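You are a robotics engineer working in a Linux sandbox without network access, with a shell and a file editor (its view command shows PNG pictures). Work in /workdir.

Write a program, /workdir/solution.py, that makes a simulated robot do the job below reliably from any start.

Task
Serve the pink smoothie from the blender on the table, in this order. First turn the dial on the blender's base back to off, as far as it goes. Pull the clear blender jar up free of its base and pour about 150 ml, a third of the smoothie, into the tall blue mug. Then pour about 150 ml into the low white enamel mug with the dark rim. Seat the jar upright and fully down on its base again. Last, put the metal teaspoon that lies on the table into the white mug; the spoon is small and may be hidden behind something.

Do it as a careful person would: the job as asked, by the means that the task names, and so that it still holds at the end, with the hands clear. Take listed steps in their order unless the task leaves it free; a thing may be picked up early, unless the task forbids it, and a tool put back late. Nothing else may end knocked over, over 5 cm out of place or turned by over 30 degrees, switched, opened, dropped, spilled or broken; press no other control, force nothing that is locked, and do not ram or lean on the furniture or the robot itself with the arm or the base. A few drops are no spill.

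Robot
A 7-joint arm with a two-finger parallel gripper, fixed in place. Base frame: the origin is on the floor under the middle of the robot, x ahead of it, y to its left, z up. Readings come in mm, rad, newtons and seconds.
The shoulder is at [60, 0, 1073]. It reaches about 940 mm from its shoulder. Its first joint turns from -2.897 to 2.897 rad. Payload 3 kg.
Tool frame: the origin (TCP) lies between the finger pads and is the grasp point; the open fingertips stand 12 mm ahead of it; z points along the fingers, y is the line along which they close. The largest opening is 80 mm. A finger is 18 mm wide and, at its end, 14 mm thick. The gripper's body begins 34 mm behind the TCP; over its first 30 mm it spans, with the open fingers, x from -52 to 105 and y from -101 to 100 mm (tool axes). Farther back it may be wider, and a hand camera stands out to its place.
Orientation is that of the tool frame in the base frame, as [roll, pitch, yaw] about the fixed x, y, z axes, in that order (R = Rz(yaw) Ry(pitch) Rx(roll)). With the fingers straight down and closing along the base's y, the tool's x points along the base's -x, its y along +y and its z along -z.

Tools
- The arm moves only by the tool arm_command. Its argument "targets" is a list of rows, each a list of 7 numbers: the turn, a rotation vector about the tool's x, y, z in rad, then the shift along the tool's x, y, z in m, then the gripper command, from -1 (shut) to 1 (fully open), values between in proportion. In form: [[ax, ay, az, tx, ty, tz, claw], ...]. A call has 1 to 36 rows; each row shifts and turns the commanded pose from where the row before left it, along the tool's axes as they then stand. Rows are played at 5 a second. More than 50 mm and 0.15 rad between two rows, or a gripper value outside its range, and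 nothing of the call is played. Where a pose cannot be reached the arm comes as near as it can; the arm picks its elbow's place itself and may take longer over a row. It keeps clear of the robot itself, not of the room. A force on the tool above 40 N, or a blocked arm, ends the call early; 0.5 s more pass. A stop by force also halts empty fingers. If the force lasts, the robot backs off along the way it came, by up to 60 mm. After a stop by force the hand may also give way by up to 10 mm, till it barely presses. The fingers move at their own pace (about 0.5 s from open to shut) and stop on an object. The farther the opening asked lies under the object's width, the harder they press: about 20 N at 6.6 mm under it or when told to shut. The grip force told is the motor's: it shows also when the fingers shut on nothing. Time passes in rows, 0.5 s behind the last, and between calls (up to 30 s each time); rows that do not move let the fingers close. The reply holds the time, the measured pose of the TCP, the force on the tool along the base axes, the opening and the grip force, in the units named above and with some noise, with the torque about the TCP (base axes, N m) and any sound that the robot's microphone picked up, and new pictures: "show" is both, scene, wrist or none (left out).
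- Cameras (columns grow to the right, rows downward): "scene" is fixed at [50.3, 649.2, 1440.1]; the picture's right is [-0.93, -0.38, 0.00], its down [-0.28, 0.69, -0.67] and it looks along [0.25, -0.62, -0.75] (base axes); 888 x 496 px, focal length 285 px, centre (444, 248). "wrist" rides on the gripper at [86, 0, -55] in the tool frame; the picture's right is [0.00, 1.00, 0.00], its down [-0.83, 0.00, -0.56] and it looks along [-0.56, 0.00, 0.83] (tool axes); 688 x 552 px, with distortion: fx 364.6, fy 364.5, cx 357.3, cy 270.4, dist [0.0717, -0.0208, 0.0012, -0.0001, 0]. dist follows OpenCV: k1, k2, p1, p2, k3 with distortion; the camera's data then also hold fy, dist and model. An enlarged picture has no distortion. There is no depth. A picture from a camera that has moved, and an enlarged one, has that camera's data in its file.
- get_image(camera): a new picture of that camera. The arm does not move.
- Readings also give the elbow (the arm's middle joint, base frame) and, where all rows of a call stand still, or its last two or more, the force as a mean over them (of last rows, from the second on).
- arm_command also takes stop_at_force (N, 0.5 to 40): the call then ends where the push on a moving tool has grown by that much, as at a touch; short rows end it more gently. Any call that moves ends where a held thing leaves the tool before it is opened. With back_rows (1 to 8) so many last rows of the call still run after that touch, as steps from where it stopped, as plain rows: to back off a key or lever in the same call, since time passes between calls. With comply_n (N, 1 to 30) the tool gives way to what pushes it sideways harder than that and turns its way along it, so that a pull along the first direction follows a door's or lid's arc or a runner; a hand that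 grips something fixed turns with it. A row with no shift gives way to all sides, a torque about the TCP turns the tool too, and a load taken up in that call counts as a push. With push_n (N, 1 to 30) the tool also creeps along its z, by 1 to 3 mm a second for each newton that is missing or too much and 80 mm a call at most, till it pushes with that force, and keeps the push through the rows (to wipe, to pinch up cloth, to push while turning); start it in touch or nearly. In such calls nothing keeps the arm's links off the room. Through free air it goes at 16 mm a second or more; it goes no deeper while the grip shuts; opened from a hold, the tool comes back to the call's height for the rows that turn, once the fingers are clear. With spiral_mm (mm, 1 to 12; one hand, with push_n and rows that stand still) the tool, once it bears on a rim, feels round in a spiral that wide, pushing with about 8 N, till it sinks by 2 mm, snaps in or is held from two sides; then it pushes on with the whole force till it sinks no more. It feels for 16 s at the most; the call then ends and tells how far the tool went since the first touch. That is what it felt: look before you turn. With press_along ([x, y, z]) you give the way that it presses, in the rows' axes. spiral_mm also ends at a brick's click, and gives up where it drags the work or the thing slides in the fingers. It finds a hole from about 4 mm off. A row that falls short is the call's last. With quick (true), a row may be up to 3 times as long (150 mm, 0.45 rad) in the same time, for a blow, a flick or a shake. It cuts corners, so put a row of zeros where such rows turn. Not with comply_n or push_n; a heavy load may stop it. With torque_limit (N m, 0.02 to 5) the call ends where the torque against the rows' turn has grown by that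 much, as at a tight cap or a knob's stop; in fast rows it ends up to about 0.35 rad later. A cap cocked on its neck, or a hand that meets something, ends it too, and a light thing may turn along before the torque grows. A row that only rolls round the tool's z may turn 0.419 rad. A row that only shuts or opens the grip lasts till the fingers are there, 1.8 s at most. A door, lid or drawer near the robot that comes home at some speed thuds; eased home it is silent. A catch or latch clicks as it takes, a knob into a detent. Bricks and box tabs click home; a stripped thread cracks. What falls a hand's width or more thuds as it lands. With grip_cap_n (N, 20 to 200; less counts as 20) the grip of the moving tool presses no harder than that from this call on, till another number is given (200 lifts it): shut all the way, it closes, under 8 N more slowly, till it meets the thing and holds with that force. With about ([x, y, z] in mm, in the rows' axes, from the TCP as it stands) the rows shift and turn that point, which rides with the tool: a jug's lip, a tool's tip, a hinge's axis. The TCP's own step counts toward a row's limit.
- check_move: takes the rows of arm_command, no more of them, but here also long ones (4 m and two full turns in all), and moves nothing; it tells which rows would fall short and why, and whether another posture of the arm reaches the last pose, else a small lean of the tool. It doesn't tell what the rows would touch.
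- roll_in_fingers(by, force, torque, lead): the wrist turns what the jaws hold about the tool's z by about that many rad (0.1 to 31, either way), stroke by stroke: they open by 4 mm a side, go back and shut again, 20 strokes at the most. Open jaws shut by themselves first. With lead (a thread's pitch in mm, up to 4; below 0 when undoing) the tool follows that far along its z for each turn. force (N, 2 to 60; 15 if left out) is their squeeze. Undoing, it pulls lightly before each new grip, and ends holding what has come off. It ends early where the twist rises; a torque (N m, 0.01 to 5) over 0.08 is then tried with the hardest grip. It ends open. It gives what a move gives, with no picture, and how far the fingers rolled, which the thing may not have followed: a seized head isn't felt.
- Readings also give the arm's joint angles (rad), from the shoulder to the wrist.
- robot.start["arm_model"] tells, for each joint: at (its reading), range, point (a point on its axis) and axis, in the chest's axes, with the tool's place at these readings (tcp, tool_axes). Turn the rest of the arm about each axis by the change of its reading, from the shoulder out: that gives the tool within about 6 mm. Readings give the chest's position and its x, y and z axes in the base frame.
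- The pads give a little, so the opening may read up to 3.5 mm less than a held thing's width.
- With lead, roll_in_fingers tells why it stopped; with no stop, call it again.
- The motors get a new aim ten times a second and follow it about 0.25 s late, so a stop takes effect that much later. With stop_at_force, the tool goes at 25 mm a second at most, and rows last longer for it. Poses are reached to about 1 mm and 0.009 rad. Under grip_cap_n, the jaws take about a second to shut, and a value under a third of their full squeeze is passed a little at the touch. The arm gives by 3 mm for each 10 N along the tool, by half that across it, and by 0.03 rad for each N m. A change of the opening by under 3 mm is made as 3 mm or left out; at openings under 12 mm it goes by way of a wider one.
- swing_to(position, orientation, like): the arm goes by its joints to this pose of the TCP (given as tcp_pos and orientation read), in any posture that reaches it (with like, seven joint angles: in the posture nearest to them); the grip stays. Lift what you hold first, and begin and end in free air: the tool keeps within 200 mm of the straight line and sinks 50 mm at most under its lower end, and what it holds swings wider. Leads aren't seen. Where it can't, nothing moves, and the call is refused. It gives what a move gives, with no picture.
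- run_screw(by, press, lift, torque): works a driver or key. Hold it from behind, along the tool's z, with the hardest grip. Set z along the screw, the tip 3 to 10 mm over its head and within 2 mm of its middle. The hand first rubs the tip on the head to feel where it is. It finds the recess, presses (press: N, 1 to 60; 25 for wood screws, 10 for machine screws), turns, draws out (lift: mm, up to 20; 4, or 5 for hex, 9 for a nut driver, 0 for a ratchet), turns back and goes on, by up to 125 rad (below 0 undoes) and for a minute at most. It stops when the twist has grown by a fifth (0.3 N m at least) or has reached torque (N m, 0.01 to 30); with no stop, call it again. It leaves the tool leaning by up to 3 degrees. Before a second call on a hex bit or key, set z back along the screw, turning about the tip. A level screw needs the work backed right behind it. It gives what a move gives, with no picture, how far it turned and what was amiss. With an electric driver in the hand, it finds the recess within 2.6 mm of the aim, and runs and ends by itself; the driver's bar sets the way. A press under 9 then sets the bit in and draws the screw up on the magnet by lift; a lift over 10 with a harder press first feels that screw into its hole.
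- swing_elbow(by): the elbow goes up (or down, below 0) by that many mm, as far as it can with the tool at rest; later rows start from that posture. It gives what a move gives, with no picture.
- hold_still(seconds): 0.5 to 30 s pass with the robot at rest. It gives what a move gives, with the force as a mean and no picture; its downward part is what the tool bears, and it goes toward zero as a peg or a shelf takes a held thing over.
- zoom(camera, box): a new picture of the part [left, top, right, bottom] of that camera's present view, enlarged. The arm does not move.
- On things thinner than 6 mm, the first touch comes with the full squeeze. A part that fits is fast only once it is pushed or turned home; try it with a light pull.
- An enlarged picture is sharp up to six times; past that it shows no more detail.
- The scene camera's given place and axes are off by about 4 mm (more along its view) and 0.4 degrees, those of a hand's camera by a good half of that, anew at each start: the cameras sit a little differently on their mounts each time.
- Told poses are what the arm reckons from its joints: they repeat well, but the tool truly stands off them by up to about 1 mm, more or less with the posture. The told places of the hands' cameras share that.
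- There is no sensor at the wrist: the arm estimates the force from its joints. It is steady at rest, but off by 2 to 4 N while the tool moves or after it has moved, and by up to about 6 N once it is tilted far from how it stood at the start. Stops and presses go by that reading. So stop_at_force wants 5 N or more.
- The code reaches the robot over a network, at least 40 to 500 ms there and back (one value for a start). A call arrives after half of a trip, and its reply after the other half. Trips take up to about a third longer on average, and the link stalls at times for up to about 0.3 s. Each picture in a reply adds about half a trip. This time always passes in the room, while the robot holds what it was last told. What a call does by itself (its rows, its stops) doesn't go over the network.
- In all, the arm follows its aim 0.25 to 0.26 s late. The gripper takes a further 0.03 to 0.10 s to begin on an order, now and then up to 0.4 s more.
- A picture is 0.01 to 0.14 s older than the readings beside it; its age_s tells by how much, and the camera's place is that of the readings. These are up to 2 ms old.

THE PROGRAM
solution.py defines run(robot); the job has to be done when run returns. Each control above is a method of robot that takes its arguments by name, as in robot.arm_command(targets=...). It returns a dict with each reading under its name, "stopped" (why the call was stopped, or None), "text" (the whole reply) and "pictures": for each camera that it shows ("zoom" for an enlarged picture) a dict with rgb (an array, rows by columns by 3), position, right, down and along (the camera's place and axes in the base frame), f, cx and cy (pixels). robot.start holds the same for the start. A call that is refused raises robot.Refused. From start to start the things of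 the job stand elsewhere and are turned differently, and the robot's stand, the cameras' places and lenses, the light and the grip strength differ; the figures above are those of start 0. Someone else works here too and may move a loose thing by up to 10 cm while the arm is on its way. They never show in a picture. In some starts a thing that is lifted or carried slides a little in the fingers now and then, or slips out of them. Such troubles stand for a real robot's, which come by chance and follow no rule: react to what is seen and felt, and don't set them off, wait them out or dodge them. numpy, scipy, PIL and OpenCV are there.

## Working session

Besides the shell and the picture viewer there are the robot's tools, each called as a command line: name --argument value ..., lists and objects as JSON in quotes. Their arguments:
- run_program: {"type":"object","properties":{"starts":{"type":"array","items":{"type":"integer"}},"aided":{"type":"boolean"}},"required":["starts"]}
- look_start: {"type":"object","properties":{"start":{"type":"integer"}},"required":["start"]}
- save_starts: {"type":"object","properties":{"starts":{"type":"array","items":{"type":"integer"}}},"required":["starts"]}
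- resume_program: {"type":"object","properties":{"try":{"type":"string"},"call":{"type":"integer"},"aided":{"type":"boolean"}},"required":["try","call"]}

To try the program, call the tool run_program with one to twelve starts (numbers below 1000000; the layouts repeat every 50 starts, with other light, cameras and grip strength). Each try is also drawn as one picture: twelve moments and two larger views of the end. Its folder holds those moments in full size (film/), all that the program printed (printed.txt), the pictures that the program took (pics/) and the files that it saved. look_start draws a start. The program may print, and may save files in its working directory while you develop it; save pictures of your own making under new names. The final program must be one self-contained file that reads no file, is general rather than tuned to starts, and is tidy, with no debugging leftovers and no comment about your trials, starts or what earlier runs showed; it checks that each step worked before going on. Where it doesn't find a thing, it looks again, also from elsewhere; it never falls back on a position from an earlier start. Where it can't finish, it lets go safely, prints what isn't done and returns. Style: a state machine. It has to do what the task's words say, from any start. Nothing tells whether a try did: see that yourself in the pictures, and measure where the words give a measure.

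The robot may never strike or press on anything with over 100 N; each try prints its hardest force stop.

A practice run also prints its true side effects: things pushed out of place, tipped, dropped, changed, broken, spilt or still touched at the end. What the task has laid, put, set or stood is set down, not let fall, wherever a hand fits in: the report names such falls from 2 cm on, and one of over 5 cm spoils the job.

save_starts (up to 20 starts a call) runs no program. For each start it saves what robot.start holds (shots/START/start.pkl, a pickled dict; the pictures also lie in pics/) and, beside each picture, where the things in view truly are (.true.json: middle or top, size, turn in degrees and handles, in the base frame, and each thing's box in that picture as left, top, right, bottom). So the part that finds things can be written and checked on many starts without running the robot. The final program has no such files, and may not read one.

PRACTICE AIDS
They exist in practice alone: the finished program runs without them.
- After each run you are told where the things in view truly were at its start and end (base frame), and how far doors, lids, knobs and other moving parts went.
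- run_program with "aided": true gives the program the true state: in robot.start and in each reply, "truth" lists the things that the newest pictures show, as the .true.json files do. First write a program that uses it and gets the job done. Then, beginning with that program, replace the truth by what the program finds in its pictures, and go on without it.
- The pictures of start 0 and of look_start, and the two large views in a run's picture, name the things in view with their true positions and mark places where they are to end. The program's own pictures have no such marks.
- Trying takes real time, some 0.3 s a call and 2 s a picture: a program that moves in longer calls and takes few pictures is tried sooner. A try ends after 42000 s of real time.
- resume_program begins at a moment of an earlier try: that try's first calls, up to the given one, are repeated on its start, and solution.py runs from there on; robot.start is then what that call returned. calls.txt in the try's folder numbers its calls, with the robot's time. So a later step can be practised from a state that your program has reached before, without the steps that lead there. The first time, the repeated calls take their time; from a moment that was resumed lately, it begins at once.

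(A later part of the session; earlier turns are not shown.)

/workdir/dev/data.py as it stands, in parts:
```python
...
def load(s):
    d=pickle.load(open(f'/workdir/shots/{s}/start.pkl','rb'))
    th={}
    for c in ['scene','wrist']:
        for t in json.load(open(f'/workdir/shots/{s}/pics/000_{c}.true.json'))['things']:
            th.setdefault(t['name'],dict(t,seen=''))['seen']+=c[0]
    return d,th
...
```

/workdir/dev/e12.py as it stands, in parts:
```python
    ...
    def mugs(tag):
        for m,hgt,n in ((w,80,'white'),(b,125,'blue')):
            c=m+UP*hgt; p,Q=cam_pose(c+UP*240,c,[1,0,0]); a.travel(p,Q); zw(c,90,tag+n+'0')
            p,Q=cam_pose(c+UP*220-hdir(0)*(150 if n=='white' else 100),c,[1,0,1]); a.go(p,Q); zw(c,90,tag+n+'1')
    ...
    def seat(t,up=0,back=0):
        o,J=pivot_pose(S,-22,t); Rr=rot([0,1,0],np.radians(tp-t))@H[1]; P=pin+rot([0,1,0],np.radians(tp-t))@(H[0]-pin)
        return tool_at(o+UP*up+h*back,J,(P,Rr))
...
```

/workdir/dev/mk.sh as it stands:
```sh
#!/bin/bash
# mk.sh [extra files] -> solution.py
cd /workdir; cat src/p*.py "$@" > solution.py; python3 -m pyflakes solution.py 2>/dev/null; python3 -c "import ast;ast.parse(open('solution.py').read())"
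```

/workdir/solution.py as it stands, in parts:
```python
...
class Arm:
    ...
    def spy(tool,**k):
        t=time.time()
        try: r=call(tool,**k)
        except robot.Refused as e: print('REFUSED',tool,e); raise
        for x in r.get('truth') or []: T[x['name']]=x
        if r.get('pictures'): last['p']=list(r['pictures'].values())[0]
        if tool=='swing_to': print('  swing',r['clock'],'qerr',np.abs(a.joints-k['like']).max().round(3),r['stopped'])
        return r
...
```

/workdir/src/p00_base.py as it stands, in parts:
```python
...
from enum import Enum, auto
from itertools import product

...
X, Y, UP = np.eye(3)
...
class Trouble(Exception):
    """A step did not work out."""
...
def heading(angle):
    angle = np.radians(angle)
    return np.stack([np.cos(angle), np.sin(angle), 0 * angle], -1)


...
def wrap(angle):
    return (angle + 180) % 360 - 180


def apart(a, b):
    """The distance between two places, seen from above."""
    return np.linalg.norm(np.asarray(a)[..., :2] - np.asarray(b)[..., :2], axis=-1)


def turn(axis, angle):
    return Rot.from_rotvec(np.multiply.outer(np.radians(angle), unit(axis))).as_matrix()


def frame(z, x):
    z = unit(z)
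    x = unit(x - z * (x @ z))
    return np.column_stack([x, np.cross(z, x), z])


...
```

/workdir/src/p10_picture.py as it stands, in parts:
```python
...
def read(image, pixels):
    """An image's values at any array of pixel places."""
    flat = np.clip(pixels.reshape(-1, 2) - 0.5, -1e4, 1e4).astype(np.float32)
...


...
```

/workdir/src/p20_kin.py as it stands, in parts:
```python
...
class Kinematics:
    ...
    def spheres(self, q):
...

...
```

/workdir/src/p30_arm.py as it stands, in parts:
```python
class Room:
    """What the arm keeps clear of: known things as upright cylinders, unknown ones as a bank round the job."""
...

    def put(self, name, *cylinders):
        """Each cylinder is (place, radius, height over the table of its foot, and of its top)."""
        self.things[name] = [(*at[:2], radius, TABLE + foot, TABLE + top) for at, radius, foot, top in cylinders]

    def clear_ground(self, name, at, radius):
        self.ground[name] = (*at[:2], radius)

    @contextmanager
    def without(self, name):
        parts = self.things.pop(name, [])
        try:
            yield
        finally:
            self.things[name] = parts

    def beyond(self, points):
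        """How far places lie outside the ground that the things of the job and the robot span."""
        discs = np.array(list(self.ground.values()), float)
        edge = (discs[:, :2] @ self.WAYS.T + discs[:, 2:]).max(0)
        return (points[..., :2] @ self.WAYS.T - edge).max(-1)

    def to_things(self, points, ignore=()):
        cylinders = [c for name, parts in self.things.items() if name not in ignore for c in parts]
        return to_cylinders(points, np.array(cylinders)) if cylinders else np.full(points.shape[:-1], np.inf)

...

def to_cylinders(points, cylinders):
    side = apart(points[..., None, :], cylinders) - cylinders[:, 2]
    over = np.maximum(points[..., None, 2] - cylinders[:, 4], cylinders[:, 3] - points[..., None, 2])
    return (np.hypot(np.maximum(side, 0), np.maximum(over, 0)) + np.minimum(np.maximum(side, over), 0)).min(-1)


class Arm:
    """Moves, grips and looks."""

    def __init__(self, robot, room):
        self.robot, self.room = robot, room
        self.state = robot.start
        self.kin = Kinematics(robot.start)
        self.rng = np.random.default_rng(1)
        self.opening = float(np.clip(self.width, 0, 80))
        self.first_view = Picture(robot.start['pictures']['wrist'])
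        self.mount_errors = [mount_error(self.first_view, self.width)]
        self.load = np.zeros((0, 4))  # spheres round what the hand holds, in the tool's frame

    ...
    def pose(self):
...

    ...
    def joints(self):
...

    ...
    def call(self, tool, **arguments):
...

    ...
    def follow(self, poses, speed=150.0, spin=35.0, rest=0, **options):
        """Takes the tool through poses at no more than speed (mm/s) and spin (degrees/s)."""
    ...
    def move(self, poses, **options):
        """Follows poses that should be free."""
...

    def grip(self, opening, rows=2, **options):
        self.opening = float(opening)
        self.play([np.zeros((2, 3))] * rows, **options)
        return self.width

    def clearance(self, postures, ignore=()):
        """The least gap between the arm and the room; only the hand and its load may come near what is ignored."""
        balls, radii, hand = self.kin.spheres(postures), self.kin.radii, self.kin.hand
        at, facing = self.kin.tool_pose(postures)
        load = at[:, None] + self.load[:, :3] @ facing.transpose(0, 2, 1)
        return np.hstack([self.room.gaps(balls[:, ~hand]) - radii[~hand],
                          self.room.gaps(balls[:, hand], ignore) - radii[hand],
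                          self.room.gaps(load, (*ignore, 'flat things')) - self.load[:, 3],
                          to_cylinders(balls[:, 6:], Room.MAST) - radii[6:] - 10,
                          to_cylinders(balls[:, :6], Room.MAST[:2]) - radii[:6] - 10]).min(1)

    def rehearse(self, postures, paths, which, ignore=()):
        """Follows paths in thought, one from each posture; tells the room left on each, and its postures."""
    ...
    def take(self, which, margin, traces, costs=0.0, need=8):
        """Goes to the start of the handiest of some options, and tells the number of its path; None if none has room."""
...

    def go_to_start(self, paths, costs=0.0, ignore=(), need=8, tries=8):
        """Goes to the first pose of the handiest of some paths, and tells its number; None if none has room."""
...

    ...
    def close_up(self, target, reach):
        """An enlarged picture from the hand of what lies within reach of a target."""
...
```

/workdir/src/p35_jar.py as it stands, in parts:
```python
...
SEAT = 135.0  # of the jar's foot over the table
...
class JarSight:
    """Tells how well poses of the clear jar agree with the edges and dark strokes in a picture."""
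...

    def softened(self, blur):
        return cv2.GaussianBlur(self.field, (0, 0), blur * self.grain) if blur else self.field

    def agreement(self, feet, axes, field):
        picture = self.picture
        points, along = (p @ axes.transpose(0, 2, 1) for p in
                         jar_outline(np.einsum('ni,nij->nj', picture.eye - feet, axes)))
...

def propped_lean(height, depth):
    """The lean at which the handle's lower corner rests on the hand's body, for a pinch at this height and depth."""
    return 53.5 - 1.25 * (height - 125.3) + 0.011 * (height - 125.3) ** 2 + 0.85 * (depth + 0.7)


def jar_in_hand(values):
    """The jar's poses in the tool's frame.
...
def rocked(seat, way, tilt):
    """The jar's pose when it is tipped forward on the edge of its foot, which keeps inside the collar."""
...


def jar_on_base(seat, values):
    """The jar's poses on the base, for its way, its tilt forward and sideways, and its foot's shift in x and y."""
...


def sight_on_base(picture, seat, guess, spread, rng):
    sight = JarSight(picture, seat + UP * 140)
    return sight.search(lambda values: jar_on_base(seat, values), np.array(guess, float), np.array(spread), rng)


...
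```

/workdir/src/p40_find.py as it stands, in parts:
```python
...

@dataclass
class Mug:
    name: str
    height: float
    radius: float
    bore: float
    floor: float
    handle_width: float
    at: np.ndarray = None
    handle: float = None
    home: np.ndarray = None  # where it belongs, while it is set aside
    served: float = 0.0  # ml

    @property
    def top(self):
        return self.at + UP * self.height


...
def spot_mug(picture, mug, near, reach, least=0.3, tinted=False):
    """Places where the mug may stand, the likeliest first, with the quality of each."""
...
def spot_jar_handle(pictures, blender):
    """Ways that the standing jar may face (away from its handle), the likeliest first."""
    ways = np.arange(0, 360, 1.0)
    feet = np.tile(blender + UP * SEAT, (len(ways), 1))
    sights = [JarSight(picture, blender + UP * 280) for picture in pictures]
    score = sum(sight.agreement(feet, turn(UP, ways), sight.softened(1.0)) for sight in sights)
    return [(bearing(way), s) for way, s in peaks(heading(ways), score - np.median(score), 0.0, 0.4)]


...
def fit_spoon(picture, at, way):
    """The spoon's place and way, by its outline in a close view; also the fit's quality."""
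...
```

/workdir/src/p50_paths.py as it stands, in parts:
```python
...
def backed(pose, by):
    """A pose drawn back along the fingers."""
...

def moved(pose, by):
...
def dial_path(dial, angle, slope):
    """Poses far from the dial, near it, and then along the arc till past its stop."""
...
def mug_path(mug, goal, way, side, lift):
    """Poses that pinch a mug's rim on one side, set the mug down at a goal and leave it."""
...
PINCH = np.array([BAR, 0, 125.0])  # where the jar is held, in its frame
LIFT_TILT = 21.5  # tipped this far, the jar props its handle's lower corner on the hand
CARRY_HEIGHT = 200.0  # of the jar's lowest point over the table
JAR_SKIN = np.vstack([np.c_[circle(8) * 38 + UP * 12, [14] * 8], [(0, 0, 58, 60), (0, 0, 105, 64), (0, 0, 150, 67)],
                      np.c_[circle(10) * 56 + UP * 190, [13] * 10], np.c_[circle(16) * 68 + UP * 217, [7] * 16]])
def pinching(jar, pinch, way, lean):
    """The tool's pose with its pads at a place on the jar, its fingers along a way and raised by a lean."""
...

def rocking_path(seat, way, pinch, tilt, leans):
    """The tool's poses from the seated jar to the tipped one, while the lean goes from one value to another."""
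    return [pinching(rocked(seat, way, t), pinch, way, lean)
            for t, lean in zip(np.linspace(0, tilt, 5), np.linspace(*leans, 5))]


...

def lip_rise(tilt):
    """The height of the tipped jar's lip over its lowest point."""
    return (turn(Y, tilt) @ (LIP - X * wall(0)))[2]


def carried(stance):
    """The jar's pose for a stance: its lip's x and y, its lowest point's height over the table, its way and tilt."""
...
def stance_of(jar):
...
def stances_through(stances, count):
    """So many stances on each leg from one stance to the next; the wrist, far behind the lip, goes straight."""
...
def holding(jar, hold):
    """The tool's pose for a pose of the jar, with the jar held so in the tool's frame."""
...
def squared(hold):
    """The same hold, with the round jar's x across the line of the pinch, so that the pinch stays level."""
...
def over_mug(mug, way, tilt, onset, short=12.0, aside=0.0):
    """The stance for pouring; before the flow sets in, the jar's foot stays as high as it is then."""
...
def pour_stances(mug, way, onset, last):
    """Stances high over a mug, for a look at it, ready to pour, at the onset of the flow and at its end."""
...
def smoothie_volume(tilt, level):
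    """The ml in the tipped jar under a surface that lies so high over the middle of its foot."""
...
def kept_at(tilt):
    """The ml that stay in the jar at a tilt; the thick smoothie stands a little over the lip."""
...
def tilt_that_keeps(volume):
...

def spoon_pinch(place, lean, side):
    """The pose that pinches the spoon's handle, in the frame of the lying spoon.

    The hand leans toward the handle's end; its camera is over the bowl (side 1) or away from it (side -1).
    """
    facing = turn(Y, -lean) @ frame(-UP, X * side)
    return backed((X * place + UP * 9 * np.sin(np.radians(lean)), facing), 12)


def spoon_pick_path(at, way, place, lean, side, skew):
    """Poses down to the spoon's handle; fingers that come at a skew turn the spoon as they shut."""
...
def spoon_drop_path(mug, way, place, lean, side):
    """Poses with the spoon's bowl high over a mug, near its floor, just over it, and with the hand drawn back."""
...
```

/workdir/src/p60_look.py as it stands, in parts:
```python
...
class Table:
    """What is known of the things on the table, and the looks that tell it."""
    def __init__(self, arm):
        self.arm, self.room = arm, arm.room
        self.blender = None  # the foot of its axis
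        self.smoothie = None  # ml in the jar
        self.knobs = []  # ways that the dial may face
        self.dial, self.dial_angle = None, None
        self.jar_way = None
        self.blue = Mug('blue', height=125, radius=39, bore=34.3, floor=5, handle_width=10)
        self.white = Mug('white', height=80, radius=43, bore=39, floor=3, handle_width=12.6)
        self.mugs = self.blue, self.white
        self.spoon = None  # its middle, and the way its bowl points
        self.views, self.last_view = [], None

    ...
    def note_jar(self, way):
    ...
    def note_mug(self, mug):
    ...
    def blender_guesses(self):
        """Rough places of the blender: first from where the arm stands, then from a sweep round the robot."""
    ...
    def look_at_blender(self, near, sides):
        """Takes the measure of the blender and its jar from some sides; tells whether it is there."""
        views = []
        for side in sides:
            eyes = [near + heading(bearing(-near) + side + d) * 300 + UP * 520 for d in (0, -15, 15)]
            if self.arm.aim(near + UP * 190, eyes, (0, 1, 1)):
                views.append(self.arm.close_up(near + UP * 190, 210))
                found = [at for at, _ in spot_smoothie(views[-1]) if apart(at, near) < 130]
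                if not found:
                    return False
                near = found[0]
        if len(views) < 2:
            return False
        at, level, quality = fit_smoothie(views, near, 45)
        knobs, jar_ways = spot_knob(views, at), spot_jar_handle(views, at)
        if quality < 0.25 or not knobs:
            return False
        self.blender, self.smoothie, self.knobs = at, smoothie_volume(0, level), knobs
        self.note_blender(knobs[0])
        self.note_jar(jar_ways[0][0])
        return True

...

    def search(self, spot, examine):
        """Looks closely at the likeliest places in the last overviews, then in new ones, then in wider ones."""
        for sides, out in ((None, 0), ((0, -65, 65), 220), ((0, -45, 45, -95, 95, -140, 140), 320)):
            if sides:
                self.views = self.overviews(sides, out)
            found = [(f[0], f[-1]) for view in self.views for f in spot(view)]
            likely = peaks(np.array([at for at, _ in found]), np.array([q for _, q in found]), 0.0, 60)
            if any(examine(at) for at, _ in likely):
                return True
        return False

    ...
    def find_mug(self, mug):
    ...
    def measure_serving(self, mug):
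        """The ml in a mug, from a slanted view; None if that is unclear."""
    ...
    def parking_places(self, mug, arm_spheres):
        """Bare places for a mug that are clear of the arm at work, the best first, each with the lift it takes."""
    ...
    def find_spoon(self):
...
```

```bash
cd /workdir; python3 - <<'E'
s=open('src/p35_jar.py').read()
a=s.index('    def search(self'); b=s.index('def propped_lean')
s=s[:a].rstrip('\n')+'''


def fit_jar(sights, poses_of, guess, spread, rng):
    """The values near a guess whose pose agrees best with the sights, and how well it does."""
    def rate(values, blur=0):
        poses = poses_of(values)
        agreement = np.mean([sight.agreement(*poses, blur) for sight in sights], 0)
        return agreement - 0.004 * (((values - guess) / spread) ** 2).sum(1)

    guess, spread = np.array(guess, float), np.array(spread, float)
    values = guess + rng.normal(size=(4000, len(guess))) * spread * rng.uniform(0.1, 1.3, (4000, 1))
    for blur, scatter in ((4, 0.2), (2.5, 0.12), (1.5, 0.07), (0, 0.03), (0, 0.01)):
        best = values[np.argsort(-rate(values, blur))[:40]]
        mixes = best[rng.integers(40, size=(3, 800))]
        values = np.vstack([best, mixes[0] + 0.3 * (mixes[1] - mixes[2]) * (rng.random((800, 1)) < 0.6)
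                            + rng.normal(size=mixes[0].shape) * spread * scatter])
    scores = rate(values)
    return values[scores.argmax()], scores.max()


'''+s[b:]
s=s.replace('''    def softened(self, blur):
        return cv2.GaussianBlur(self.field, (0, 0), blur * self.grain) if blur else self.field

    def agreement(self, feet, axes, field):
        picture = self.picture
''','''    def agreement(self, feet, axes, blur):
        picture = self.picture
        field = cv2.GaussianBlur(self.field, (0, 0), blur * self.grain) if blur else self.field
''')
a=s.index('def sight_on_base')
s=s[:a]+'''def sight_on_base(pictures, seat, guess, spread, rng):
    sights = [JarSight(picture, seat + UP * 140) for picture in pictures]
    return fit_jar(sights, lambda values: jar_on_base(seat, values), guess, spread, rng)


def sight_in_hand(picture, guess, spread, rng):
    at, facing = picture.tool

    def poses(values):
        feet, axes = jar_in_hand(values)
        return at + feet @ facing.T, facing @ axes

    return fit_jar([JarSight(picture, at + facing @ [80, 0, 100])], poses, guess, spread, rng)


'''
open('src/p35_jar.py','w').write(s)
s=open('src/p40_find.py').read()
s=s.replace("sight.agreement(feet, turn(UP, ways), sight.softened(1.0))","sight.agreement(feet, turn(UP, ways), 1.0)")
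open('src/p40_find.py','w').write(s)

s=open('src/p50_paths.py').read()
a=s.index('def rocking_path'); b=s.index('def lip_rise')
s=s[:a]+'''def rocking_path(seat, way, pinch, tilts, leans):
    """The tool's poses while the jar rocks on its seat from one tilt to another and the tool's lean changes too."""
    return [pinching(rocked(seat, way, tilt), pinch, way, lean)
            for tilt, lean in zip(np.linspace(*tilts, 5), np.linspace(*leans, 5))]


def lift_path(seat, way, lean, tilt=0.0):
    """Poses beside the jar, before its handle, on it, while the jar tips, and with the jar lifted."""
    last = max(tilt, LIFT_TILT)
    rocking = rocking_path(seat, way, PINCH, (tilt, last), (lean, propped_lean(PINCH[2], 0) - last))
    back = -heading(way)
    beside = seat + back * 207 + UP * 185, frame(-back, UP)
    return [beside, moved(rocking[0], back * 45), *rocking, moved(rocking[-1], back * 3 + UP * (CARRY_HEIGHT - SEAT))]


'''+s[b:]
s=s.replace('''def spoon_pinch(''','''def in_tool(skin, hold):
    """Spheres round a thing, in the frame of the tool that holds it so."""
    return np.column_stack([hold[0] + skin[:, :3] @ hold[1].T, skin[:, 3]])


SPOON_SKIN = np.array([(x, 0, 8, r) for x, r in ((-64, 6), (-40, 6), (-15, 6), (10, 6), (35, 14), (56, 14))], float)


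def spoon_pinch(''')
open('src/p50_paths.py','w').write(s)
s=open('src/p30_arm.py').read()
s=s.replace("        self.load = np.zeros((0, 4))  #","        self.load = NO_LOAD  #")
s=s.replace('''class Arm:
''','''NO_LOAD = np.zeros((0, 4))


class Arm:
''')
s=s.replace('''    def clearance(self''','''    @contextmanager
    def loaded(self, load):
        """Plans as if the hand held another load."""
        real, self.load = self.load, load
        try:
            yield
        finally:
            self.load = real

    def clearance(self''')
open('src/p30_arm.py','w').write(s)
s=open('src/p60_look.py').read()
s=s.replace("        self.jar_way = None\n","        self.jar_way, self.jar_views = None, []\n")
s=s.replace("self.blender, self.smoothie, self.knobs = at, smoothie_volume(0, level), knobs","self.blender, self.smoothie, self.knobs, self.jar_views = at, smoothie_volume(0, level), knobs, views")
open('src/p60_look.py','w').write(s)
s=open('src/p00_base.py').read()
s=s.replace("from itertools import product","from itertools import chain, product")
open('src/p00_base.py','w').write(s)
E
cat > src/p70_jar.py <<'E'

# ---------------------------------------------------------------- handling the jar

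SERVING = 150.0  # ml
FIRM_HOLD = np.array([PINCH[2] + 0.3, 0, 0, 0, 0, 0])


class Jar:
    """Grips, lifts, pours and seats the jar.

    The pinch alone cannot bear the jar's weight on the long lever of its handle. So the jar is first tipped on its
    seat till the handle's lower corner rests on the hand's body, and it stays propped so while it is carried.
    """

    def __init__(self, table):
        self.table, self.arm, self.room = table, table.arm, table.room
        self.seat = None  # the place of its foot when it is fully down
        self.stands = None  # how it stands on the base, as for jar_on_base
        self.hold = FIRM_HOLD  # how it hangs in the hand, as for jar_in_hand
        self.lean = None  # of the tool, at the grip
        self.lift = None  # the path by which it was lifted
        self.trail = []  # the stances by which it came from over its seat
        self.gripped = False
        self.seated = True

    @property
    def held(self):
        return self.gripped and self.arm.width > 9

    @property
    def in_hand(self):
        return squared(jar_in_hand(self.hold))

    @property
    def stance(self):
        (at, facing), (foot, axes) = self.arm.pose, self.in_hand
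        return stance_of((at + facing @ foot, facing @ axes))

    @property
    def base(self):
        return self.table.blender + UP * SEAT

    def pour_room(self, mug, start, postures, ways):
        """The room left when pouring into a mug from a stance, for each posture and each way."""
        onset, last = (tilt_that_keeps(self.table.smoothie - poured) for poured in (0, 2 * SERVING))
        paths = []
        for way in ways:
            stances = [start] + pour_stances(mug, way, onset, last)
            paths.append([holding(carried(stance), self.in_hand)
                          for stance in stances_through(stances[:2], 5) + stances_through(stances[1:], 2)])
        with self.room.without('jar'), self.arm.loaded(in_tool(JAR_SKIN, self.in_hand)):
            which = np.tile(np.arange(len(ways)), len(postures))
            margin, _ = self.arm.rehearse(np.repeat(postures, len(ways), 0), paths, which, (mug.name,))
        return margin.reshape(len(postures), -1)

    def go_beside(self, mugs):
        """Goes to the handle's side, in a posture that leaves room to lift the jar and to serve these mugs."""
        way, leans, self.hold = self.table.jar_way, (16, 24), FIRM_HOLD
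        paths = [lift_path(self.base, way, lean) for lean in leans]
        options = self.arm.options(paths, ('jar',), 60)
        which, margin, traces = (part[np.argsort(-options[1])[:20]] for part in options)
        (at, facing), (foot, axes) = paths[0][-1], self.in_hand
        start = stance_of((at + facing @ foot, facing @ axes))
        for mug in mugs:
            margin = np.minimum(margin, self.pour_room(mug, start, traces[:, -1], way + np.arange(-70, 101, 10)).max(1))
        choice = self.arm.take(which, margin, traces, 100 / np.clip(margin, 1, 30))
        if choice is None:
            raise Trouble('there is no room to take the jar')
        self.lean = leans[choice]

    def look(self, earlier=()):
        """Finds how the jar stands on its base, from one more picture; gives the pictures."""
        pictures = [*earlier, self.arm.close_up(self.base + UP * 150, 130)]
        guess, spread = (self.table.jar_way, 0, 0, 0, 0), (6, 0.3, 0.3, 3, 3)
        if not self.seated:
            guess, spread = self.stands, (6, 6, 4, 7, 7)
        self.stands, quality = sight_on_base(pictures, self.base, guess, spread, self.arm.rng)
        if quality < 0.35:
            raise Trouble('the jar does not stand as expected')
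        self.table.note_jar(self.stands[0])
        return pictures

    def pinch_pose(self):
        way, tilt = self.stands[:2]
        return pinching(jar_on_base(self.base, self.stands), PINCH, way, min(self.lean, 46 - tilt))

    def grip(self, mugs):
        arm, table = self.arm, self.table
        self.go_beside(mugs)
        if table.jar_views:
            table.jar_views.append(arm.close_up(self.base + UP * 150, 160))
            way = spot_jar_handle(table.jar_views, table.blender)[0][0]
            if abs(wrap(way - table.jar_way)) > 10:
                table.note_jar(way)
                raise Trouble('the handle points another way')
        beside, pictures = arm.pose, self.look()
        table.jar_views = []
        before = moved(self.pinch_pose(), heading(table.jar_way) * -45)
        arm.opening = 44
        with arm.way_back(before, beside):
            arm.move([before], speed=100, spin=25)
            arm.move([self.pinch_pose()], stop_at_force=10)
            self.look(pictures)
            arm.move([self.pinch_pose()], stop_at_force=10)
            if not 12 < arm.grip(0) < 19:
                arm.grip(44)
                raise Trouble('the fingers missed the handle')
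        if self.seat is None:
            self.seat = jar_on_base(self.base, self.stands)[0]
        self.gripped = True

    def raise_up(self):
        way, tilt = self.stands[:2]
        at, facing = self.arm.pose
        path = lift_path(self.seat, way, np.degrees(np.arcsin(facing[2, 2])), max(tilt, 0))[2:]
        self.lift = [moved(pose, at - path[0][0]) for pose in path]
        self.seated, self.trail = False, []
        self.arm.move(self.lift[1:-1], speed=25, spin=12)
        self.arm.move(self.lift[-1:], speed=30)
        self.trail = [self.stance]
        self.room.put('jar')

    def check_hold(self):
        """Looks how the jar hangs in the hand; tells whether it still hangs as it was gripped."""
        (at, facing), (foot, axes) = self.arm.pose, self.in_hand
        picture = self.arm.close_up(at + facing @ (foot + axes[:, 2] * 185), 105)
        hold, quality = sight_in_hand(picture, self.hold, (6, 5, 2, 8, 1.2, 0.5), self.arm.rng)
        if quality < 0.25 or not self.held:
            raise Trouble('the jar is not in the hand as expected')
        firm = np.abs(hold - FIRM_HOLD)[:2].max() < 5
        if firm:
            hold, _ = sight_in_hand(picture, np.r_[FIRM_HOLD[:2], hold[2:]], (0.7, 2, 2, 3, 1, 0.5), self.arm.rng)
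        self.hold = hold
        return firm

    def carry(self, stances, parts=4, **pace):
        legs = stances_through([self.stance, *stances], parts)
        self.arm.move([holding(carried(stance), self.in_hand) for stance in legs], **pace)
        if not self.held:
            raise Trouble('the jar left the hand')

    def carry_back(self):
        """Stops any flow, and takes the jar back over its seat."""
        stance, safe_tilt = self.stance, tilt_that_keeps(self.table.smoothie) - 8
        if stance[4] > safe_tilt:
            rise = 15 + lip_rise(stance[4]) - lip_rise(safe_tilt)
            self.carry([np.r_[stance[:2], stance[2] + max(rise, 0), stance[3], safe_tilt]], 1, speed=60, spin=12)
        self.carry(self.trail[::-1])
        del self.trail[1:]

    def sight_mug(self, mug):
        """Makes sure through the jar that the mug still stands where it was seen."""
        found = self.table.spot_mug(self.arm.close_up(mug.top, 170), mug, mug.at, 115, 0.1, tinted=True)
        print('   seen', [(round(apart(at, mug.at)), round(q, 2)) for at, q in found])

    def pour(self, mug):
        table = self.table
        onset, last = (tilt_that_keeps(table.smoothie - poured) for poured in (0, SERVING - mug.served))
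        start = self.stance
        ways = start[3] + np.arange(-70, 101, 5)
        margin = self.pour_room(mug, start, self.arm.joints[None], ways)[0]
        if margin.max() < 5:
            raise Trouble(f'there is no room to pour into the {mug.name} mug')
        margin = np.minimum(margin, np.convolve(np.clip(margin, -20, 35), np.ones(3) / 3, 'same'))
        way = ways[np.argmax(margin - 0.05 * np.abs(ways - start[3]))]
        high, look, ready, *_ = pour_stances(mug, way, onset, last)
        self.trail.append(high)
        self.carry([high, look])
        self.sight_mug(mug)
        if not self.check_hold():
            raise Trouble('the jar slid in the fingers')
        self.carry([ready], 1, speed=100, spin=15)
        self.tip(mug, way, onset, last)
        self.carry_back()

    def tip(self, mug, way, onset, last):
        """Tips the jar over the mug in ever smaller steps, since what has run out cannot be taken back."""
        for short in (1.5, 0, 0, 0):
            if not self.check_hold():
                raise Trouble('the jar slid in the fingers')
            tilt = self.stance[4]
            print(f'   tilt {tilt:.2f} of {last:.2f}', self.hold.round(1))
            if tilt > last - 0.3:
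                break
            self.carry([over_mug(mug, way, last - short, onset)], 1, speed=30, spin=4, rest=0 if short else 4)
        self.arm.call('hold_still', seconds=2.5)
        poured = self.table.smoothie - kept_at(self.stance[4])
        mug.served, self.table.smoothie = mug.served + poured, self.table.smoothie - poured

    def set_down(self):
        """Lowers the jar's far edge into the collar and lets the jar tip back till it stands."""
        arm, way = self.arm, self.table.jar_way
        if self.trail:
            self.carry_back()
            self.check_hold()
        foot, axes = hold = self.in_hand
        tipped = holding(rocked(self.seat, way, LIFT_TILT), hold)
        lean = np.degrees(np.arcsin(tipped[1][2, 2]))
        if self.trail:
            arm.move([moved(tipped, heading(way) * -4 + UP * 25)], speed=60, spin=15)
        self.trail = []
        arm.follow([moved(tipped, heading(way) * -4 + UP * 3)], stop_at_force=15)
        path = rocking_path(self.seat, way, (UP * 3 - foot) @ axes, (LIFT_TILT, 0), (lean, min(lean, self.lean + 4)))
        arm.follow(path[1:], spin=12, stop_at_force=20)
        self.stands = np.array([way, 0, 0, 0, 0])
        self.look()

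    def let_sink(self):
        """Lets the jar that has slipped out, and leans on the hand, sink back onto its seat."""
        self.arm.grip(44)
        height = self.arm.pose[0][2]
        self.arm.follow([pose for pose in self.lift[::-1] if pose[0][2] < height + 2], spin=12, stop_at_force=25)
        self.stands = np.array([self.table.jar_way, 5, 0, 0, 0])

    @property
    def upright(self):
        return np.hypot(*self.stands[1:3]) < 3.2

    def release(self):
        way = self.table.jar_way
        self.arm.grip(44)
        self.gripped = False
        self.table.note_jar(way)
        before, beside = moved(self.arm.pose, heading(way) * -50), lift_path(self.base, way, 0)[0]
        pictures = [self.arm.close_up(self.base + UP * 150, 130)]
        self.arm.move([before, beside], speed=100, spin=25)
        self.look(pictures)
        self.seated = self.upright

E
cat > src/p80_job.py <<'E'

# ---------------------------------------------------------------- the job

class State(Enum):
    FIND_BLENDER = auto()
    FIND_MUGS = auto()
    READ_DIAL = auto()
    MAKE_ROOM = auto()
    TURN_DIAL = auto()
    RETURN_MUGS = auto()
    GRIP_JAR = auto()
    LIFT_JAR = auto()
    POUR = auto()
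    SEAT_JAR = auto()
    RELEASE_JAR = auto()
    CHECK_SERVINGS = auto()
    PICK_SPOON = auto()
    PLACE_SPOON = auto()
    CHECK_SPOON = auto()
    GIVE_UP = auto()
    END = auto()


# Where the job goes on after trouble in a state; other states are simply tried again.
AFTER_TROUBLE = {
    State.READ_DIAL: State.FIND_BLENDER,
    State.MAKE_ROOM: State.FIND_MUGS,
    State.TURN_DIAL: State.FIND_MUGS,
    State.LIFT_JAR: State.SEAT_JAR,
    State.POUR: State.SEAT_JAR,
    State.RELEASE_JAR: State.GRIP_JAR,
    State.CHECK_SPOON: State.PICK_SPOON,
    State.GIVE_UP: State.END,
}
MOST_VISITS = 7
HAND_ROOM = 12  # left between the hand and a mug while the dial is turned


class Job:
    """One method for each state; each gives the next state."""

    def __init__(self, robot):
        self.room = Room()
        self.arm = Arm(robot, self.room)
        self.table = Table(self.arm)
        self.jar = Jar(self.table)
        self.visits = Counter()
        self.dial_off = False
        self.spoon_grip, self.spoon_path = None, None
        self.spoon_in_mug = False

    @property
    def thirsty(self):
        return [mug for mug in self.table.mugs if mug.served < 0.75 * SERVING]

    def find_blender(self):
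        sides = ((-45, 45), (-80, 5, 80), (-110, -25, 60))[(self.visits[State.FIND_BLENDER] - 1) % 3]
        known = [] if self.table.blender is None else [self.table.blender]
        for guess in chain(known, self.table.blender_guesses()):
            if self.table.look_at_blender(guess, sides):
                return State.FIND_MUGS
        raise Trouble('the blender is not in sight')

    def find_mugs(self):
        for mug in self.table.mugs[::-1]:
            self.table.find_mug(mug)
        return State.READ_DIAL

    def read_dial(self):
        self.table.read_dial()
        self.dial_off = self.visits[State.TURN_DIAL] > 0 and self.table.dial_angle < 4
        return State.RETURN_MUGS if self.dial_off else State.MAKE_ROOM

    def dial_paths(self):
        return [dial_path(self.table.dial, self.table.dial_angle, slope) for slope in (48, 55)]

    def make_room(self):
        """Sets aside a mug that stands where the hand has to go to turn the dial."""
        arm, room = self.arm, self.room
        if arm.options(self.dial_paths(), ('blender',), 30)[1].max() > HAND_ROOM + 2:
            return State.TURN_DIAL
        with room.without('blue'), room.without('white'):
            _, margin, traces = arm.options(self.dial_paths(), ('blender',), 30)
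        if margin.max() < HAND_ROOM:
            raise Trouble('the dial is out of reach')
        hand = arm.kin.spheres(traces[margin.argmax()])[:, arm.kin.hand]
        hand = np.column_stack([hand.reshape(-1, 3), np.tile(arm.kin.radii[arm.kin.hand], len(hand))])
        mug = min(self.table.mugs, key=lambda m: (to_cylinders(hand[:, :3], room.things[m.name]) - hand[:, 3]).min())
        for goal, lift in self.table.parking_places(mug, hand):
            if self.shift_mug(mug, goal, lift):
                return State.MAKE_ROOM
        raise Trouble(f'there is no place for the {mug.name} mug')

    def shift_mug(self, mug, goal, lift):
        """Takes a mug by its rim to a goal, just over the table; tells whether there was room to do so."""
        arm = self.arm
        grips = [(way, side) for way, side in product(arm.rng.uniform(0, 20) + np.arange(0, 360, 20), (1, -1))
                 if mug.handle is None or abs(wrap(way - mug.handle)) > 55]
        choice = arm.go_to_start([mug_path(mug, goal, *grip, lift) for grip in grips], ignore=(mug.name,), need=10)
        if choice is None:
            return False
        found = self.table.spot_mug(arm.close_up(mug.top, 70), mug, mug.at, 10, 0.4)
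        if not found or apart(found[0][0], mug.at) > 10:
            raise Trouble(f'the {mug.name} mug is no longer there')
        mug.at = found[0][0]
        if mug.home is None:
            mug.home, mug.lift = mug.at, lift
        _, pinch, lifted, over_goal, there, clear = mug_path(mug, goal, *grips[choice], lift)
        arm.opening = 30
        try:
            arm.move([moved(pinch, UP * 24)], speed=80)
            arm.move([pinch], stop_at_force=10)
            arm.grip(0)
            arm.move([lifted], speed=40)
            arm.move([over_goal], speed=80)
            arm.follow([moved(there, -UP)], stop_at_force=10)
        finally:
            arm.grip(30)
            arm.follow([moved(arm.pose, UP * 70)], speed=100)
        mug.at = goal
        self.table.note_mug(mug)
        self.table.find_mug(mug)
        return True

    def turn_dial(self):
        """Pushes the tail of the dial's ridge round with the shut fingers, till the dial meets its stop."""
        arm, paths = self.arm, self.dial_paths()
        choice = arm.go_to_start(paths, ignore=('blender',), need=HAND_ROOM, tries=30)
        if choice is None:
            raise Trouble('there is no room to turn the dial')
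        far, near, start, *arc = paths[choice]
        _, up, out = self.table.dial[1].T
        arm.grip(0)
        try:
            arm.move([near], speed=70)
            arm.move([start], stop_at_force=10)
            arm.follow(arc, speed=6, rest=2, stop_at_force=5 + 5 * self.visits[State.TURN_DIAL])
        finally:
            loose = moved(arm.pose, turn(out, 90) @ up * 4)
            arm.follow([loose, moved(loose, out * 25 + UP * 20), far], speed=50)
        return State.READ_DIAL

    def return_mugs(self):
        for mug in self.table.mugs:
            if mug.home is not None:
                self.table.find_mug(mug)
                if apart(mug.at, mug.home) > 12 and not self.shift_mug(mug, mug.home, mug.lift):
                    raise Trouble(f'there is no room to put the {mug.name} mug back')
                if apart(mug.at, mug.home) > 12:
                    raise Trouble(f'the {mug.name} mug is not back in its place')
                mug.home = None
        return State.GRIP_JAR

    def grip_jar(self):
        for mug in self.thirsty:
            self.table.find_mug(mug)
        self.jar.grip(self.thirsty)
        return State.LIFT_JAR

    def lift_jar(self):
        self.jar.raise_up()
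        if not self.jar.check_hold():
            raise Trouble('the jar slid in the fingers')
        return State.POUR if self.thirsty else State.SEAT_JAR

    def pour(self):
        self.jar.pour(self.thirsty[0])
        return State.POUR if self.thirsty else State.SEAT_JAR

    def seat_jar(self):
        jar = self.jar
        if not jar.held:
            jar.let_sink()
            return State.RELEASE_JAR
        jar.set_down()
        return State.RELEASE_JAR if jar.upright else State.LIFT_JAR

    def release_jar(self):
        self.jar.release()
        return State.CHECK_SERVINGS if self.jar.seated and not self.thirsty else State.GRIP_JAR

    def check_servings(self):
        for mug in self.table.mugs:
            self.table.find_mug(mug)
            measured = self.table.measure_serving(mug)
            print(f'   {mug.name}: reckoned {mug.served:.0f}, measured {measured}')
            if measured is not None:
                mug.served = measured
        return State.GRIP_JAR if self.thirsty else State.PICK_SPOON

    def drop_options(self, grips, tries):
        """Ways to stand the spoon in the white mug for each of some grips, with their paths."""
        paths = [spoon_drop_path(self.table.white, way, *grip) for grip, way in product(grips, range(0, 360, 30))]
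        with self.arm.loaded(NO_LOAD):
            return paths, self.arm.options(paths, tries=tries)

    def pick_spoon(self):
        arm, table = self.arm, self.table
        table.find_spoon()
        at, way = table.spoon
        grips = list(product((-50, -35, -20), (0, 15, 30, 42), (1, -1)))
        drop_room = self.drop_options(grips, 4)[1][1].reshape(len(grips), -1).max(1)
        picks = [(grip, skew) for grip, room in zip(grips, drop_room) for skew in (0, 20, -20, 40, -40, 55, -55)
                 if room > 8 and self.spoon_can_turn(grip[0], skew)]
        costs = [abs(skew) / 8 + abs(place + 35) / 15 + abs(lean - 15) / 20 for (place, lean, _), skew in picks]
        choice = arm.go_to_start([spoon_pick_path(at, way, *grip, skew) for grip, skew in picks], costs,
                                 ('flat things',), need=4)
        if choice is None:
            raise Trouble('there is no room to take the spoon')
        grip, skew = picks[choice]
        high, over, *_ = spoon_pick_path(at, way, *grip, skew)
        arm.move([over])
        at, way, quality = fit_spoon(arm.close_up(at, 90), at, way)
        print('   again', quality, apart(at, table.spoon[0]), way - table.spoon[1], grip, skew)
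        *_, near, pinch = self.spoon_path = spoon_pick_path(*table.spoon, *grip, skew)
        arm.opening = 28 + abs(skew) / 3
        with arm.way_back(high):
            arm.move([near], speed=100)
            arm.follow([pinch], stop_at_force=7)
            if arm.pose[0][2] > pinch[0][2] + 4:
                raise Trouble('the fingers met something over the table')
            arm.follow([moved(arm.pose, UP * 0.7)])
            if arm.grip(0) < 2:
                arm.grip(30)
                raise Trouble('the fingers missed the spoon')
            arm.move([near], speed=40)
            arm.move([high], speed=100)
        tcp, facing = spoon_pinch(*grip)
        self.spoon_grip, arm.load = grip, in_tool(SPOON_SKIN, (-tcp @ facing, facing.T))
        return State.PLACE_SPOON

    def spoon_can_turn(self, place, skew):
        at, way = self.table.spoon
        swept = [at + heading(way) * place + (SPOON_SKIN[:, :3] - X * place) @ turn(UP, way + s).T
                 for s in np.linspace(skew / 4, skew, 4)]
        return skew == 0 or (self.room.to_things(np.array(swept)) - SPOON_SKIN[:, 3]).min() > 0

    def place_spoon(self):
        arm = self.arm
        if arm.width < 2:
            self.spoon_grip, arm.load = None, NO_LOAD
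            return State.PICK_SPOON
        self.table.find_mug(self.table.white)
        paths, options = self.drop_options([self.spoon_grip], 16)
        choice = arm.take(*options, need=5)
        if choice is None:
            raise Trouble('there is no room to put the spoon in')
        high, near, down, clear = paths[choice]
        with arm.way_back(high):
            arm.move([near], speed=80)
        arm.follow([down], stop_at_force=7)
        arm.grip(28)
        self.spoon_grip, arm.load = None, NO_LOAD
        arm.follow([backed(arm.pose, 30), clear], speed=80)
        return State.CHECK_SPOON

    def check_spoon(self):
        self.table.find_mug(self.table.white)
        self.spoon_in_mug = True
        return State.END

    def give_up(self):
        return State.END

    def undone(self):
        steps = [('turn the dial off', self.dial_off)]
        steps += [(f'fill the {mug.name} mug', mug not in self.thirsty) for mug in self.table.mugs]
        steps += [(f'put the {mug.name} mug back', mug.home is None) for mug in self.table.mugs]
        steps += [('seat the jar', self.jar.seated), ('put the spoon into the white mug', self.spoon_in_mug)]
        return [step for step, done in steps if not done]


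def run(robot):
    job, state = Job(robot), State.FIND_BLENDER
    while state is not State.END:
        job.visits[state] += 1
        if job.visits[state] > MOST_VISITS:
            state = State.GIVE_UP
        try:
            state = getattr(job, state.name.lower())()
        except (Trouble, robot.Refused) as trouble:
            print(f'{state.name}: {trouble}')
            state = AFTER_TROUBLE.get(state, state)
    undone = job.undone()
    print('Not done: ' + ', '.join(undone) if undone else 'The smoothie is served.')
E
python3 - <<'E'
s=open('/workdir/src/p30_arm.py').read()
s=s.replace('''    def grip(self, opening''','''    @contextmanager
    def way_back(self, *poses):
        """Backs out through these poses if there is trouble."""
        try:
            yield
        except Trouble:
            self.follow(poses, speed=60, spin=20)
            raise

    def grip(self, opening''')
s=s.replace('''        cylinders = [c for name, parts in self.things.items() if name not in ignore for c in parts]
        return to_cylinders(points, np.array(cylinders)) if cylinders else np.full(points.shape[:-1], np.inf)''','''        cylinders = [c for name, parts in self.things.items() if name not in ignore for c in parts]
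        return to_cylinders(points, cylinders) if cylinders else np.full(points.shape[:-1], np.inf)''')
s=s.replace('''def to_cylinders(points, cylinders):
''','''def to_cylinders(points, cylinders):
    cylinders = np.asarray(cylinders)
''')
open('/workdir/src/p30_arm.py','w').write(s)
s=open('/workdir/src/p40_find.py').read()
s=s.replace('@dataclass\nclass Mug','@dataclass(eq=False)\nclass Mug')
s=s.replace('''    served: float = 0.0''','''    lift: float = 0.0  # how high it is carried there
    served: float = 0.0''')
open('/workdir/src/p40_find.py','w').write(s)
E
```

```text
(no output)
```

```bash
cd /workdir; cat > dev/spy.py <<'E'


# ===== development only =====
import os, sys, time, pickle, traceback
np.set_printoptions(suppress=True, precision=1, linewidth=200)
TRUTH = {}; NOW = {'state': '', 'n': 0, 'job': None}; REC = []
def start_no(): return int(os.getcwd().split('start')[-1])
def true_at(name):
    t = TRUTH.get({'blue': 'tall mug', 'white': 'enamel mug', 'spoon': 'coffee spoon'}[name])
    if t is None: return np.full(3, np.nan)
    c = np.r_[t['centre'][:2], 760.]
    return c if name == 'spoon' else c - heading(t['yaw']) * (t['size'][0] / 2 - (39 if name == 'blue' else 43))
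class Spy:
    def __init__(s, robot):
        s._r = robot; s.start = robot.start; s.Refused = robot.Refused; s._t0 = time.time(); s._p = time.process_time()
        for x in robot.start.get('truth') or []: TRUTH[x['name']] = x
    def __getattr__(s, name):
        def call(**k):
            t = time.time(); cpu = time.process_time() - s._p
            if t - s._t0 > LIMIT: raise TimeoutError('real time guard')
            NOW['n'] += 1
            try: r = getattr(s._r, name)(**k)
            except s.Refused as e:
                print('  #%d REFUSED' % NOW['n'], name, str(e)[:160]); s._p = time.process_time(); raise
            for x in r.get('truth') or []: TRUTH[x['name']] = x
            o = '  #%d %s t%.1f real%.0f cpu%.1f' % (NOW['n'], name, r.get('clock', -1), time.time() - s._t0, cpu)
            if name == 'swing_to': o += ' qerr %.2f' % np.abs(np.array(r['joint angles']) - k['like']).max()
            if name in ('arm_command', 'hold_still'):
                o += ' rows%d p%s F%s w%.1f' % (len(k.get('targets', [])), np.array(r['tcp_pos']), np.array(r['wrist_force']), r['grip_width'])
                o += ''.join(' | ' + l[:110] for l in r['text'].split('\n') if any(w in l for w in ('sound', 'heard', 'short', 'click')))
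            if r.get('stopped'): o += ' STOP ' + r['stopped'][:90]
            for cam, p in (r.get('pictures') or {}).items():
                q = dict(p); q['rgb'] = cv2.imencode('.jpg', np.asarray(p['rgb'])[..., ::-1], [1, 96, cv2.IMWRITE_JPEG_SAMPLING_FACTOR, cv2.IMWRITE_JPEG_SAMPLING_FACTOR_444])[1]
                f = sys._getframe(); who = []
                while f and len(who) < 6: who.append(f.f_code.co_name); f = f.f_back
                job = NOW['job']
                with open('rec.pkl', 'ab') as fh:
                    pickle.dump(dict(n=NOW['n'], state=NOW['state'], who=who[2:], pic=q, truth={t['name']: t for t in r.get('truth') or []},
                                     mount=np.median(job.arm.mount_errors, 0), pose=job.arm.pose, blender=job.table.blender,
                                     mugs={m.name: (m.at, m.handle, m.served) for m in job.table.mugs}, hold=job.jar.hold), fh)
                o += ' ' + '<'.join(who[3:6])
            print(o); s._p = time.process_time()
            return r
        return call
def trace(cls, name, after):
    f = getattr(cls, name)
    def g(self, *a, **k):
        r = f(self, *a, **k)
        try: print('   >', name, after(self, r, *a))
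        except Exception as e: print('   > trace error', name, repr(e))
        return r
    setattr(cls, name, g)
def true_B():
    j = TRUTH['blender jar']; return np.r_[j['centre'][:2], 760] + heading(j['yaw']) * 14.2
def jar_truth():
    j = TRUTH.get('blender jar', {}); return {k: j.get(k) for k in ('centre', 'yaw', 'tilt', 'handles')}
trace(Table, 'look_at_blender', lambda t, r, *a: (r, a[0], t.blender, t.smoothie, t.knobs, t.jar_way, TRUTH and t.blender is not None and t.blender - true_B()))
trace(Table, 'look_at_mug', lambda t, r, m, near: (r, m.name, near, m.at, m.handle, m.at is not None and m.at - true_at(m.name)))
trace(Table, 'read_dial', lambda t, r: (t.dial_angle, t.dial[0], TRUTH.get('blender dial', {}).get('now')))
trace(Table, 'parking_places', lambda t, r, m, *a: [(g - m.at, l) for g, l in r])
trace(Table, 'look_at_spoon', lambda t, r, near: (r, near, t.spoon, t.spoon and t.spoon[0] - true_at('spoon')))
trace(Jar, 'look', lambda j, r, *a: (j.stands, jar_truth()))
trace(Jar, 'check_hold', lambda j, r: (r, j.hold, j.stance, jar_truth()))
trace(Jar, 'pour_room', lambda j, r, m, *a: (m.name, r.max(), r[0].round() if len(r) == 1 else ''))
def _state(name):
    f = getattr(Job, name)
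    def g(self):
        NOW['state'] = name; NOW['job'] = self; print('==', name.upper(), self.arm.state['clock'])
        return f(self)
    setattr(Job, name, g)
LIMIT = 9000
_run = run
def run(robot):
    sys.stdout = open('log.txt', 'w', buffering=1)
    for st in State:
        if st is not State.END: _state(st.name.lower())
    try: _run(Spy(robot))
    except Exception: traceback.print_exc(file=sys.stdout)
E
cat > dev/nojar.py <<'E'
Job.grip_jar = lambda self: State.PICK_SPOON
LIMIT = 2400
E
dev/mk.sh dev/spy.py dev/nojar.py; python3 -m pyflakes solution.py
```

```text
python3.13: No module named pyflakes
```

run_program --starts '[0,1,5]' --aided true

```text
start 0: the program ran to its end; ended at 158 s after 137 calls; force stops 0; side effects: table mug was pushed out of place; picture: runs/018_start0/film.png
truly, at the start (base frame, mm): blender dial middle [502.0, 413.0, 821.0], turned to 60.0 degrees (shut 0.0, open 60.0); blender jar middle [476.0, 498.0, 1006.0], turned 8.0 degrees; tall mug middle [325.0, 295.0, 823.0], turned 169.0 degrees; enamel mug middle [322.0, 652.0, 800.0], turned 88.0 degrees; coffee spoon middle [341.0, 433.0, 767.0], turned -81.0 degrees
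truly, at the end (base frame, mm): blender dial middle [502.0, 413.0, 821.0], turned to 60.0 degrees (shut 0.0, open 60.0); blender jar middle [476.0, 498.0, 1006.0], turned 8.0 degrees; tall mug middle [401.0, 203.0, 823.0], turned 177.0 degrees; enamel mug middle [322.0, 652.0, 800.0], turned 88.0 degrees; coffee spoon middle [341.0, 433.0, 767.0], turned -81.0 degrees; casserole lid middle [535.0, 15.0, 919.0], turned 0.0 degrees; clear wrap middle [336.0, 108.0, 762.0], its own corners [[254.0, 8.0, 760.0], [388.0, -9.0, 761.0], [420.0, 208.0, 760.0], [282.0, 226.0, 762.0]], 100% lying open; glass casserole middle [535.0, 15.0, 828.0], turned 0.0 degrees; cordless blender middle [490.0, 500.0, 838.0], turned 8.0 degrees; ribbed baking dish middle [540.0, -5.0, 799.0], turned 2.0 degrees; clear bag middle [665.0, 425.0, 808.0]; napkin ring middle [639.0, 425.0, 777.0], turned 0.0 degrees
truly, parts that move: blender dial turns from 0 (shut) to 60 (open) degrees: 60 at the start, 60 to 60 on the way, 60 at the end

start 1: the program ran to its end; ended at 178 s after 152 calls; force stops 0; side effects: table mug was pushed out of place; picture: runs/018_start1/film.png
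truly, at the start (base frame, mm): blender dial middle [502.0, 363.0, 821.0], turned to 60.0 degrees (shut 0.0, open 60.0); blender jar middle [476.0, 448.0, 1006.0], turned 8.0 degrees; tall mug middle [457.0, 264.0, 823.0], turned -63.0 degrees; enamel mug middle [309.0, 576.0, 800.0], turned 155.0 degrees; coffee spoon middle [300.0, 346.0, 767.0], turned -7.0 degrees; casserole lid middle [535.0, -35.0, 919.0], turned 0.0 degrees; glass casserole middle [535.0, -35.0, 828.0], turned 0.0 degrees; small pot lid middle [785.0, 125.0, 893.0], turned 0.0 degrees; ribbed baking dish middle [540.0, -55.0, 799.0], turned 2.0 degrees; red cap middle [872.0, 250.0, 935.0], turned 0.0 degrees
truly, at the end (base frame, mm): blender dial middle [502.0, 363.0, 821.0], turned to 60.0 degrees (shut 0.0, open 60.0); blender jar middle [476.0, 448.0, 1006.0], turned 8.0 degrees; tall mug middle [286.0, 279.0, 823.0], turned -53.0 degrees; enamel mug middle [309.0, 576.0, 800.0], turned 155.0 degrees; coffee spoon middle [300.0, 346.0, 767.0], turned -7.0 degrees; cordless blender middle [490.0, 450.0, 838.0], turned 8.0 degrees; clear wrap middle [336.0, 50.0, 763.0], its own corners [[254.0, -50.0, 760.0], [387.0, -68.0, 761.0], [419.0, 149.0, 760.0], [284.0, 168.0, 762.0]], 97% lying open
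truly, parts that move: blender dial turns from 0 (shut) to 60 (open) degrees: 60 at the start, 60 to 60 on the way, 60 at the end

start 5: the program ran to its end; ended at 161 s after 141 calls; force stops 0; side effects: table mug was pushed out of place; picture: runs/018_start5/film.png
truly, at the start (base frame, mm): blender dial middle [502.0, 463.0, 821.0], turned to 60.0 degrees (shut 0.0, open 60.0); blender jar middle [476.0, 548.0, 1006.0], turned 8.0 degrees; tall mug middle [284.0, 317.0, 823.0], turned 4.0 degrees; enamel mug middle [264.0, 678.0, 800.0], turned -72.0 degrees; blender seat top [490.0, 550.0, 895.0], turned 8.0 degrees; coffee spoon middle [264.0, 528.0, 767.0], turned -48.0 degrees
truly, at the end (base frame, mm): blender dial middle [502.0, 463.0, 821.0], turned to 60.0 degrees (shut 0.0, open 60.0); blender jar middle [476.0, 548.0, 1006.0], turned 8.0 degrees; tall mug middle [281.0, 430.0, 823.0], turned -1.0 degrees; enamel mug middle [264.0, 678.0, 800.0], turned -72.0 degrees; blender seat top [490.0, 550.0, 895.0], turned 8.0 degrees; coffee spoon middle [264.0, 528.0, 767.0], turned -48.0 degrees; cordless blender middle [490.0, 550.0, 838.0], turned 8.0 degrees; clear wrap middle [336.0, 150.0, 763.0], its own corners [[254.0, 50.0, 760.0], [387.0, 32.0, 761.0], [419.0, 249.0, 760.0], [284.0, 268.0, 762.0]], 97% lying open
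truly, parts that move: blender dial turns from 0 (shut) to 60 (open) degrees: 60 at the start, 60 to 60 on the way, 60 at the end
```

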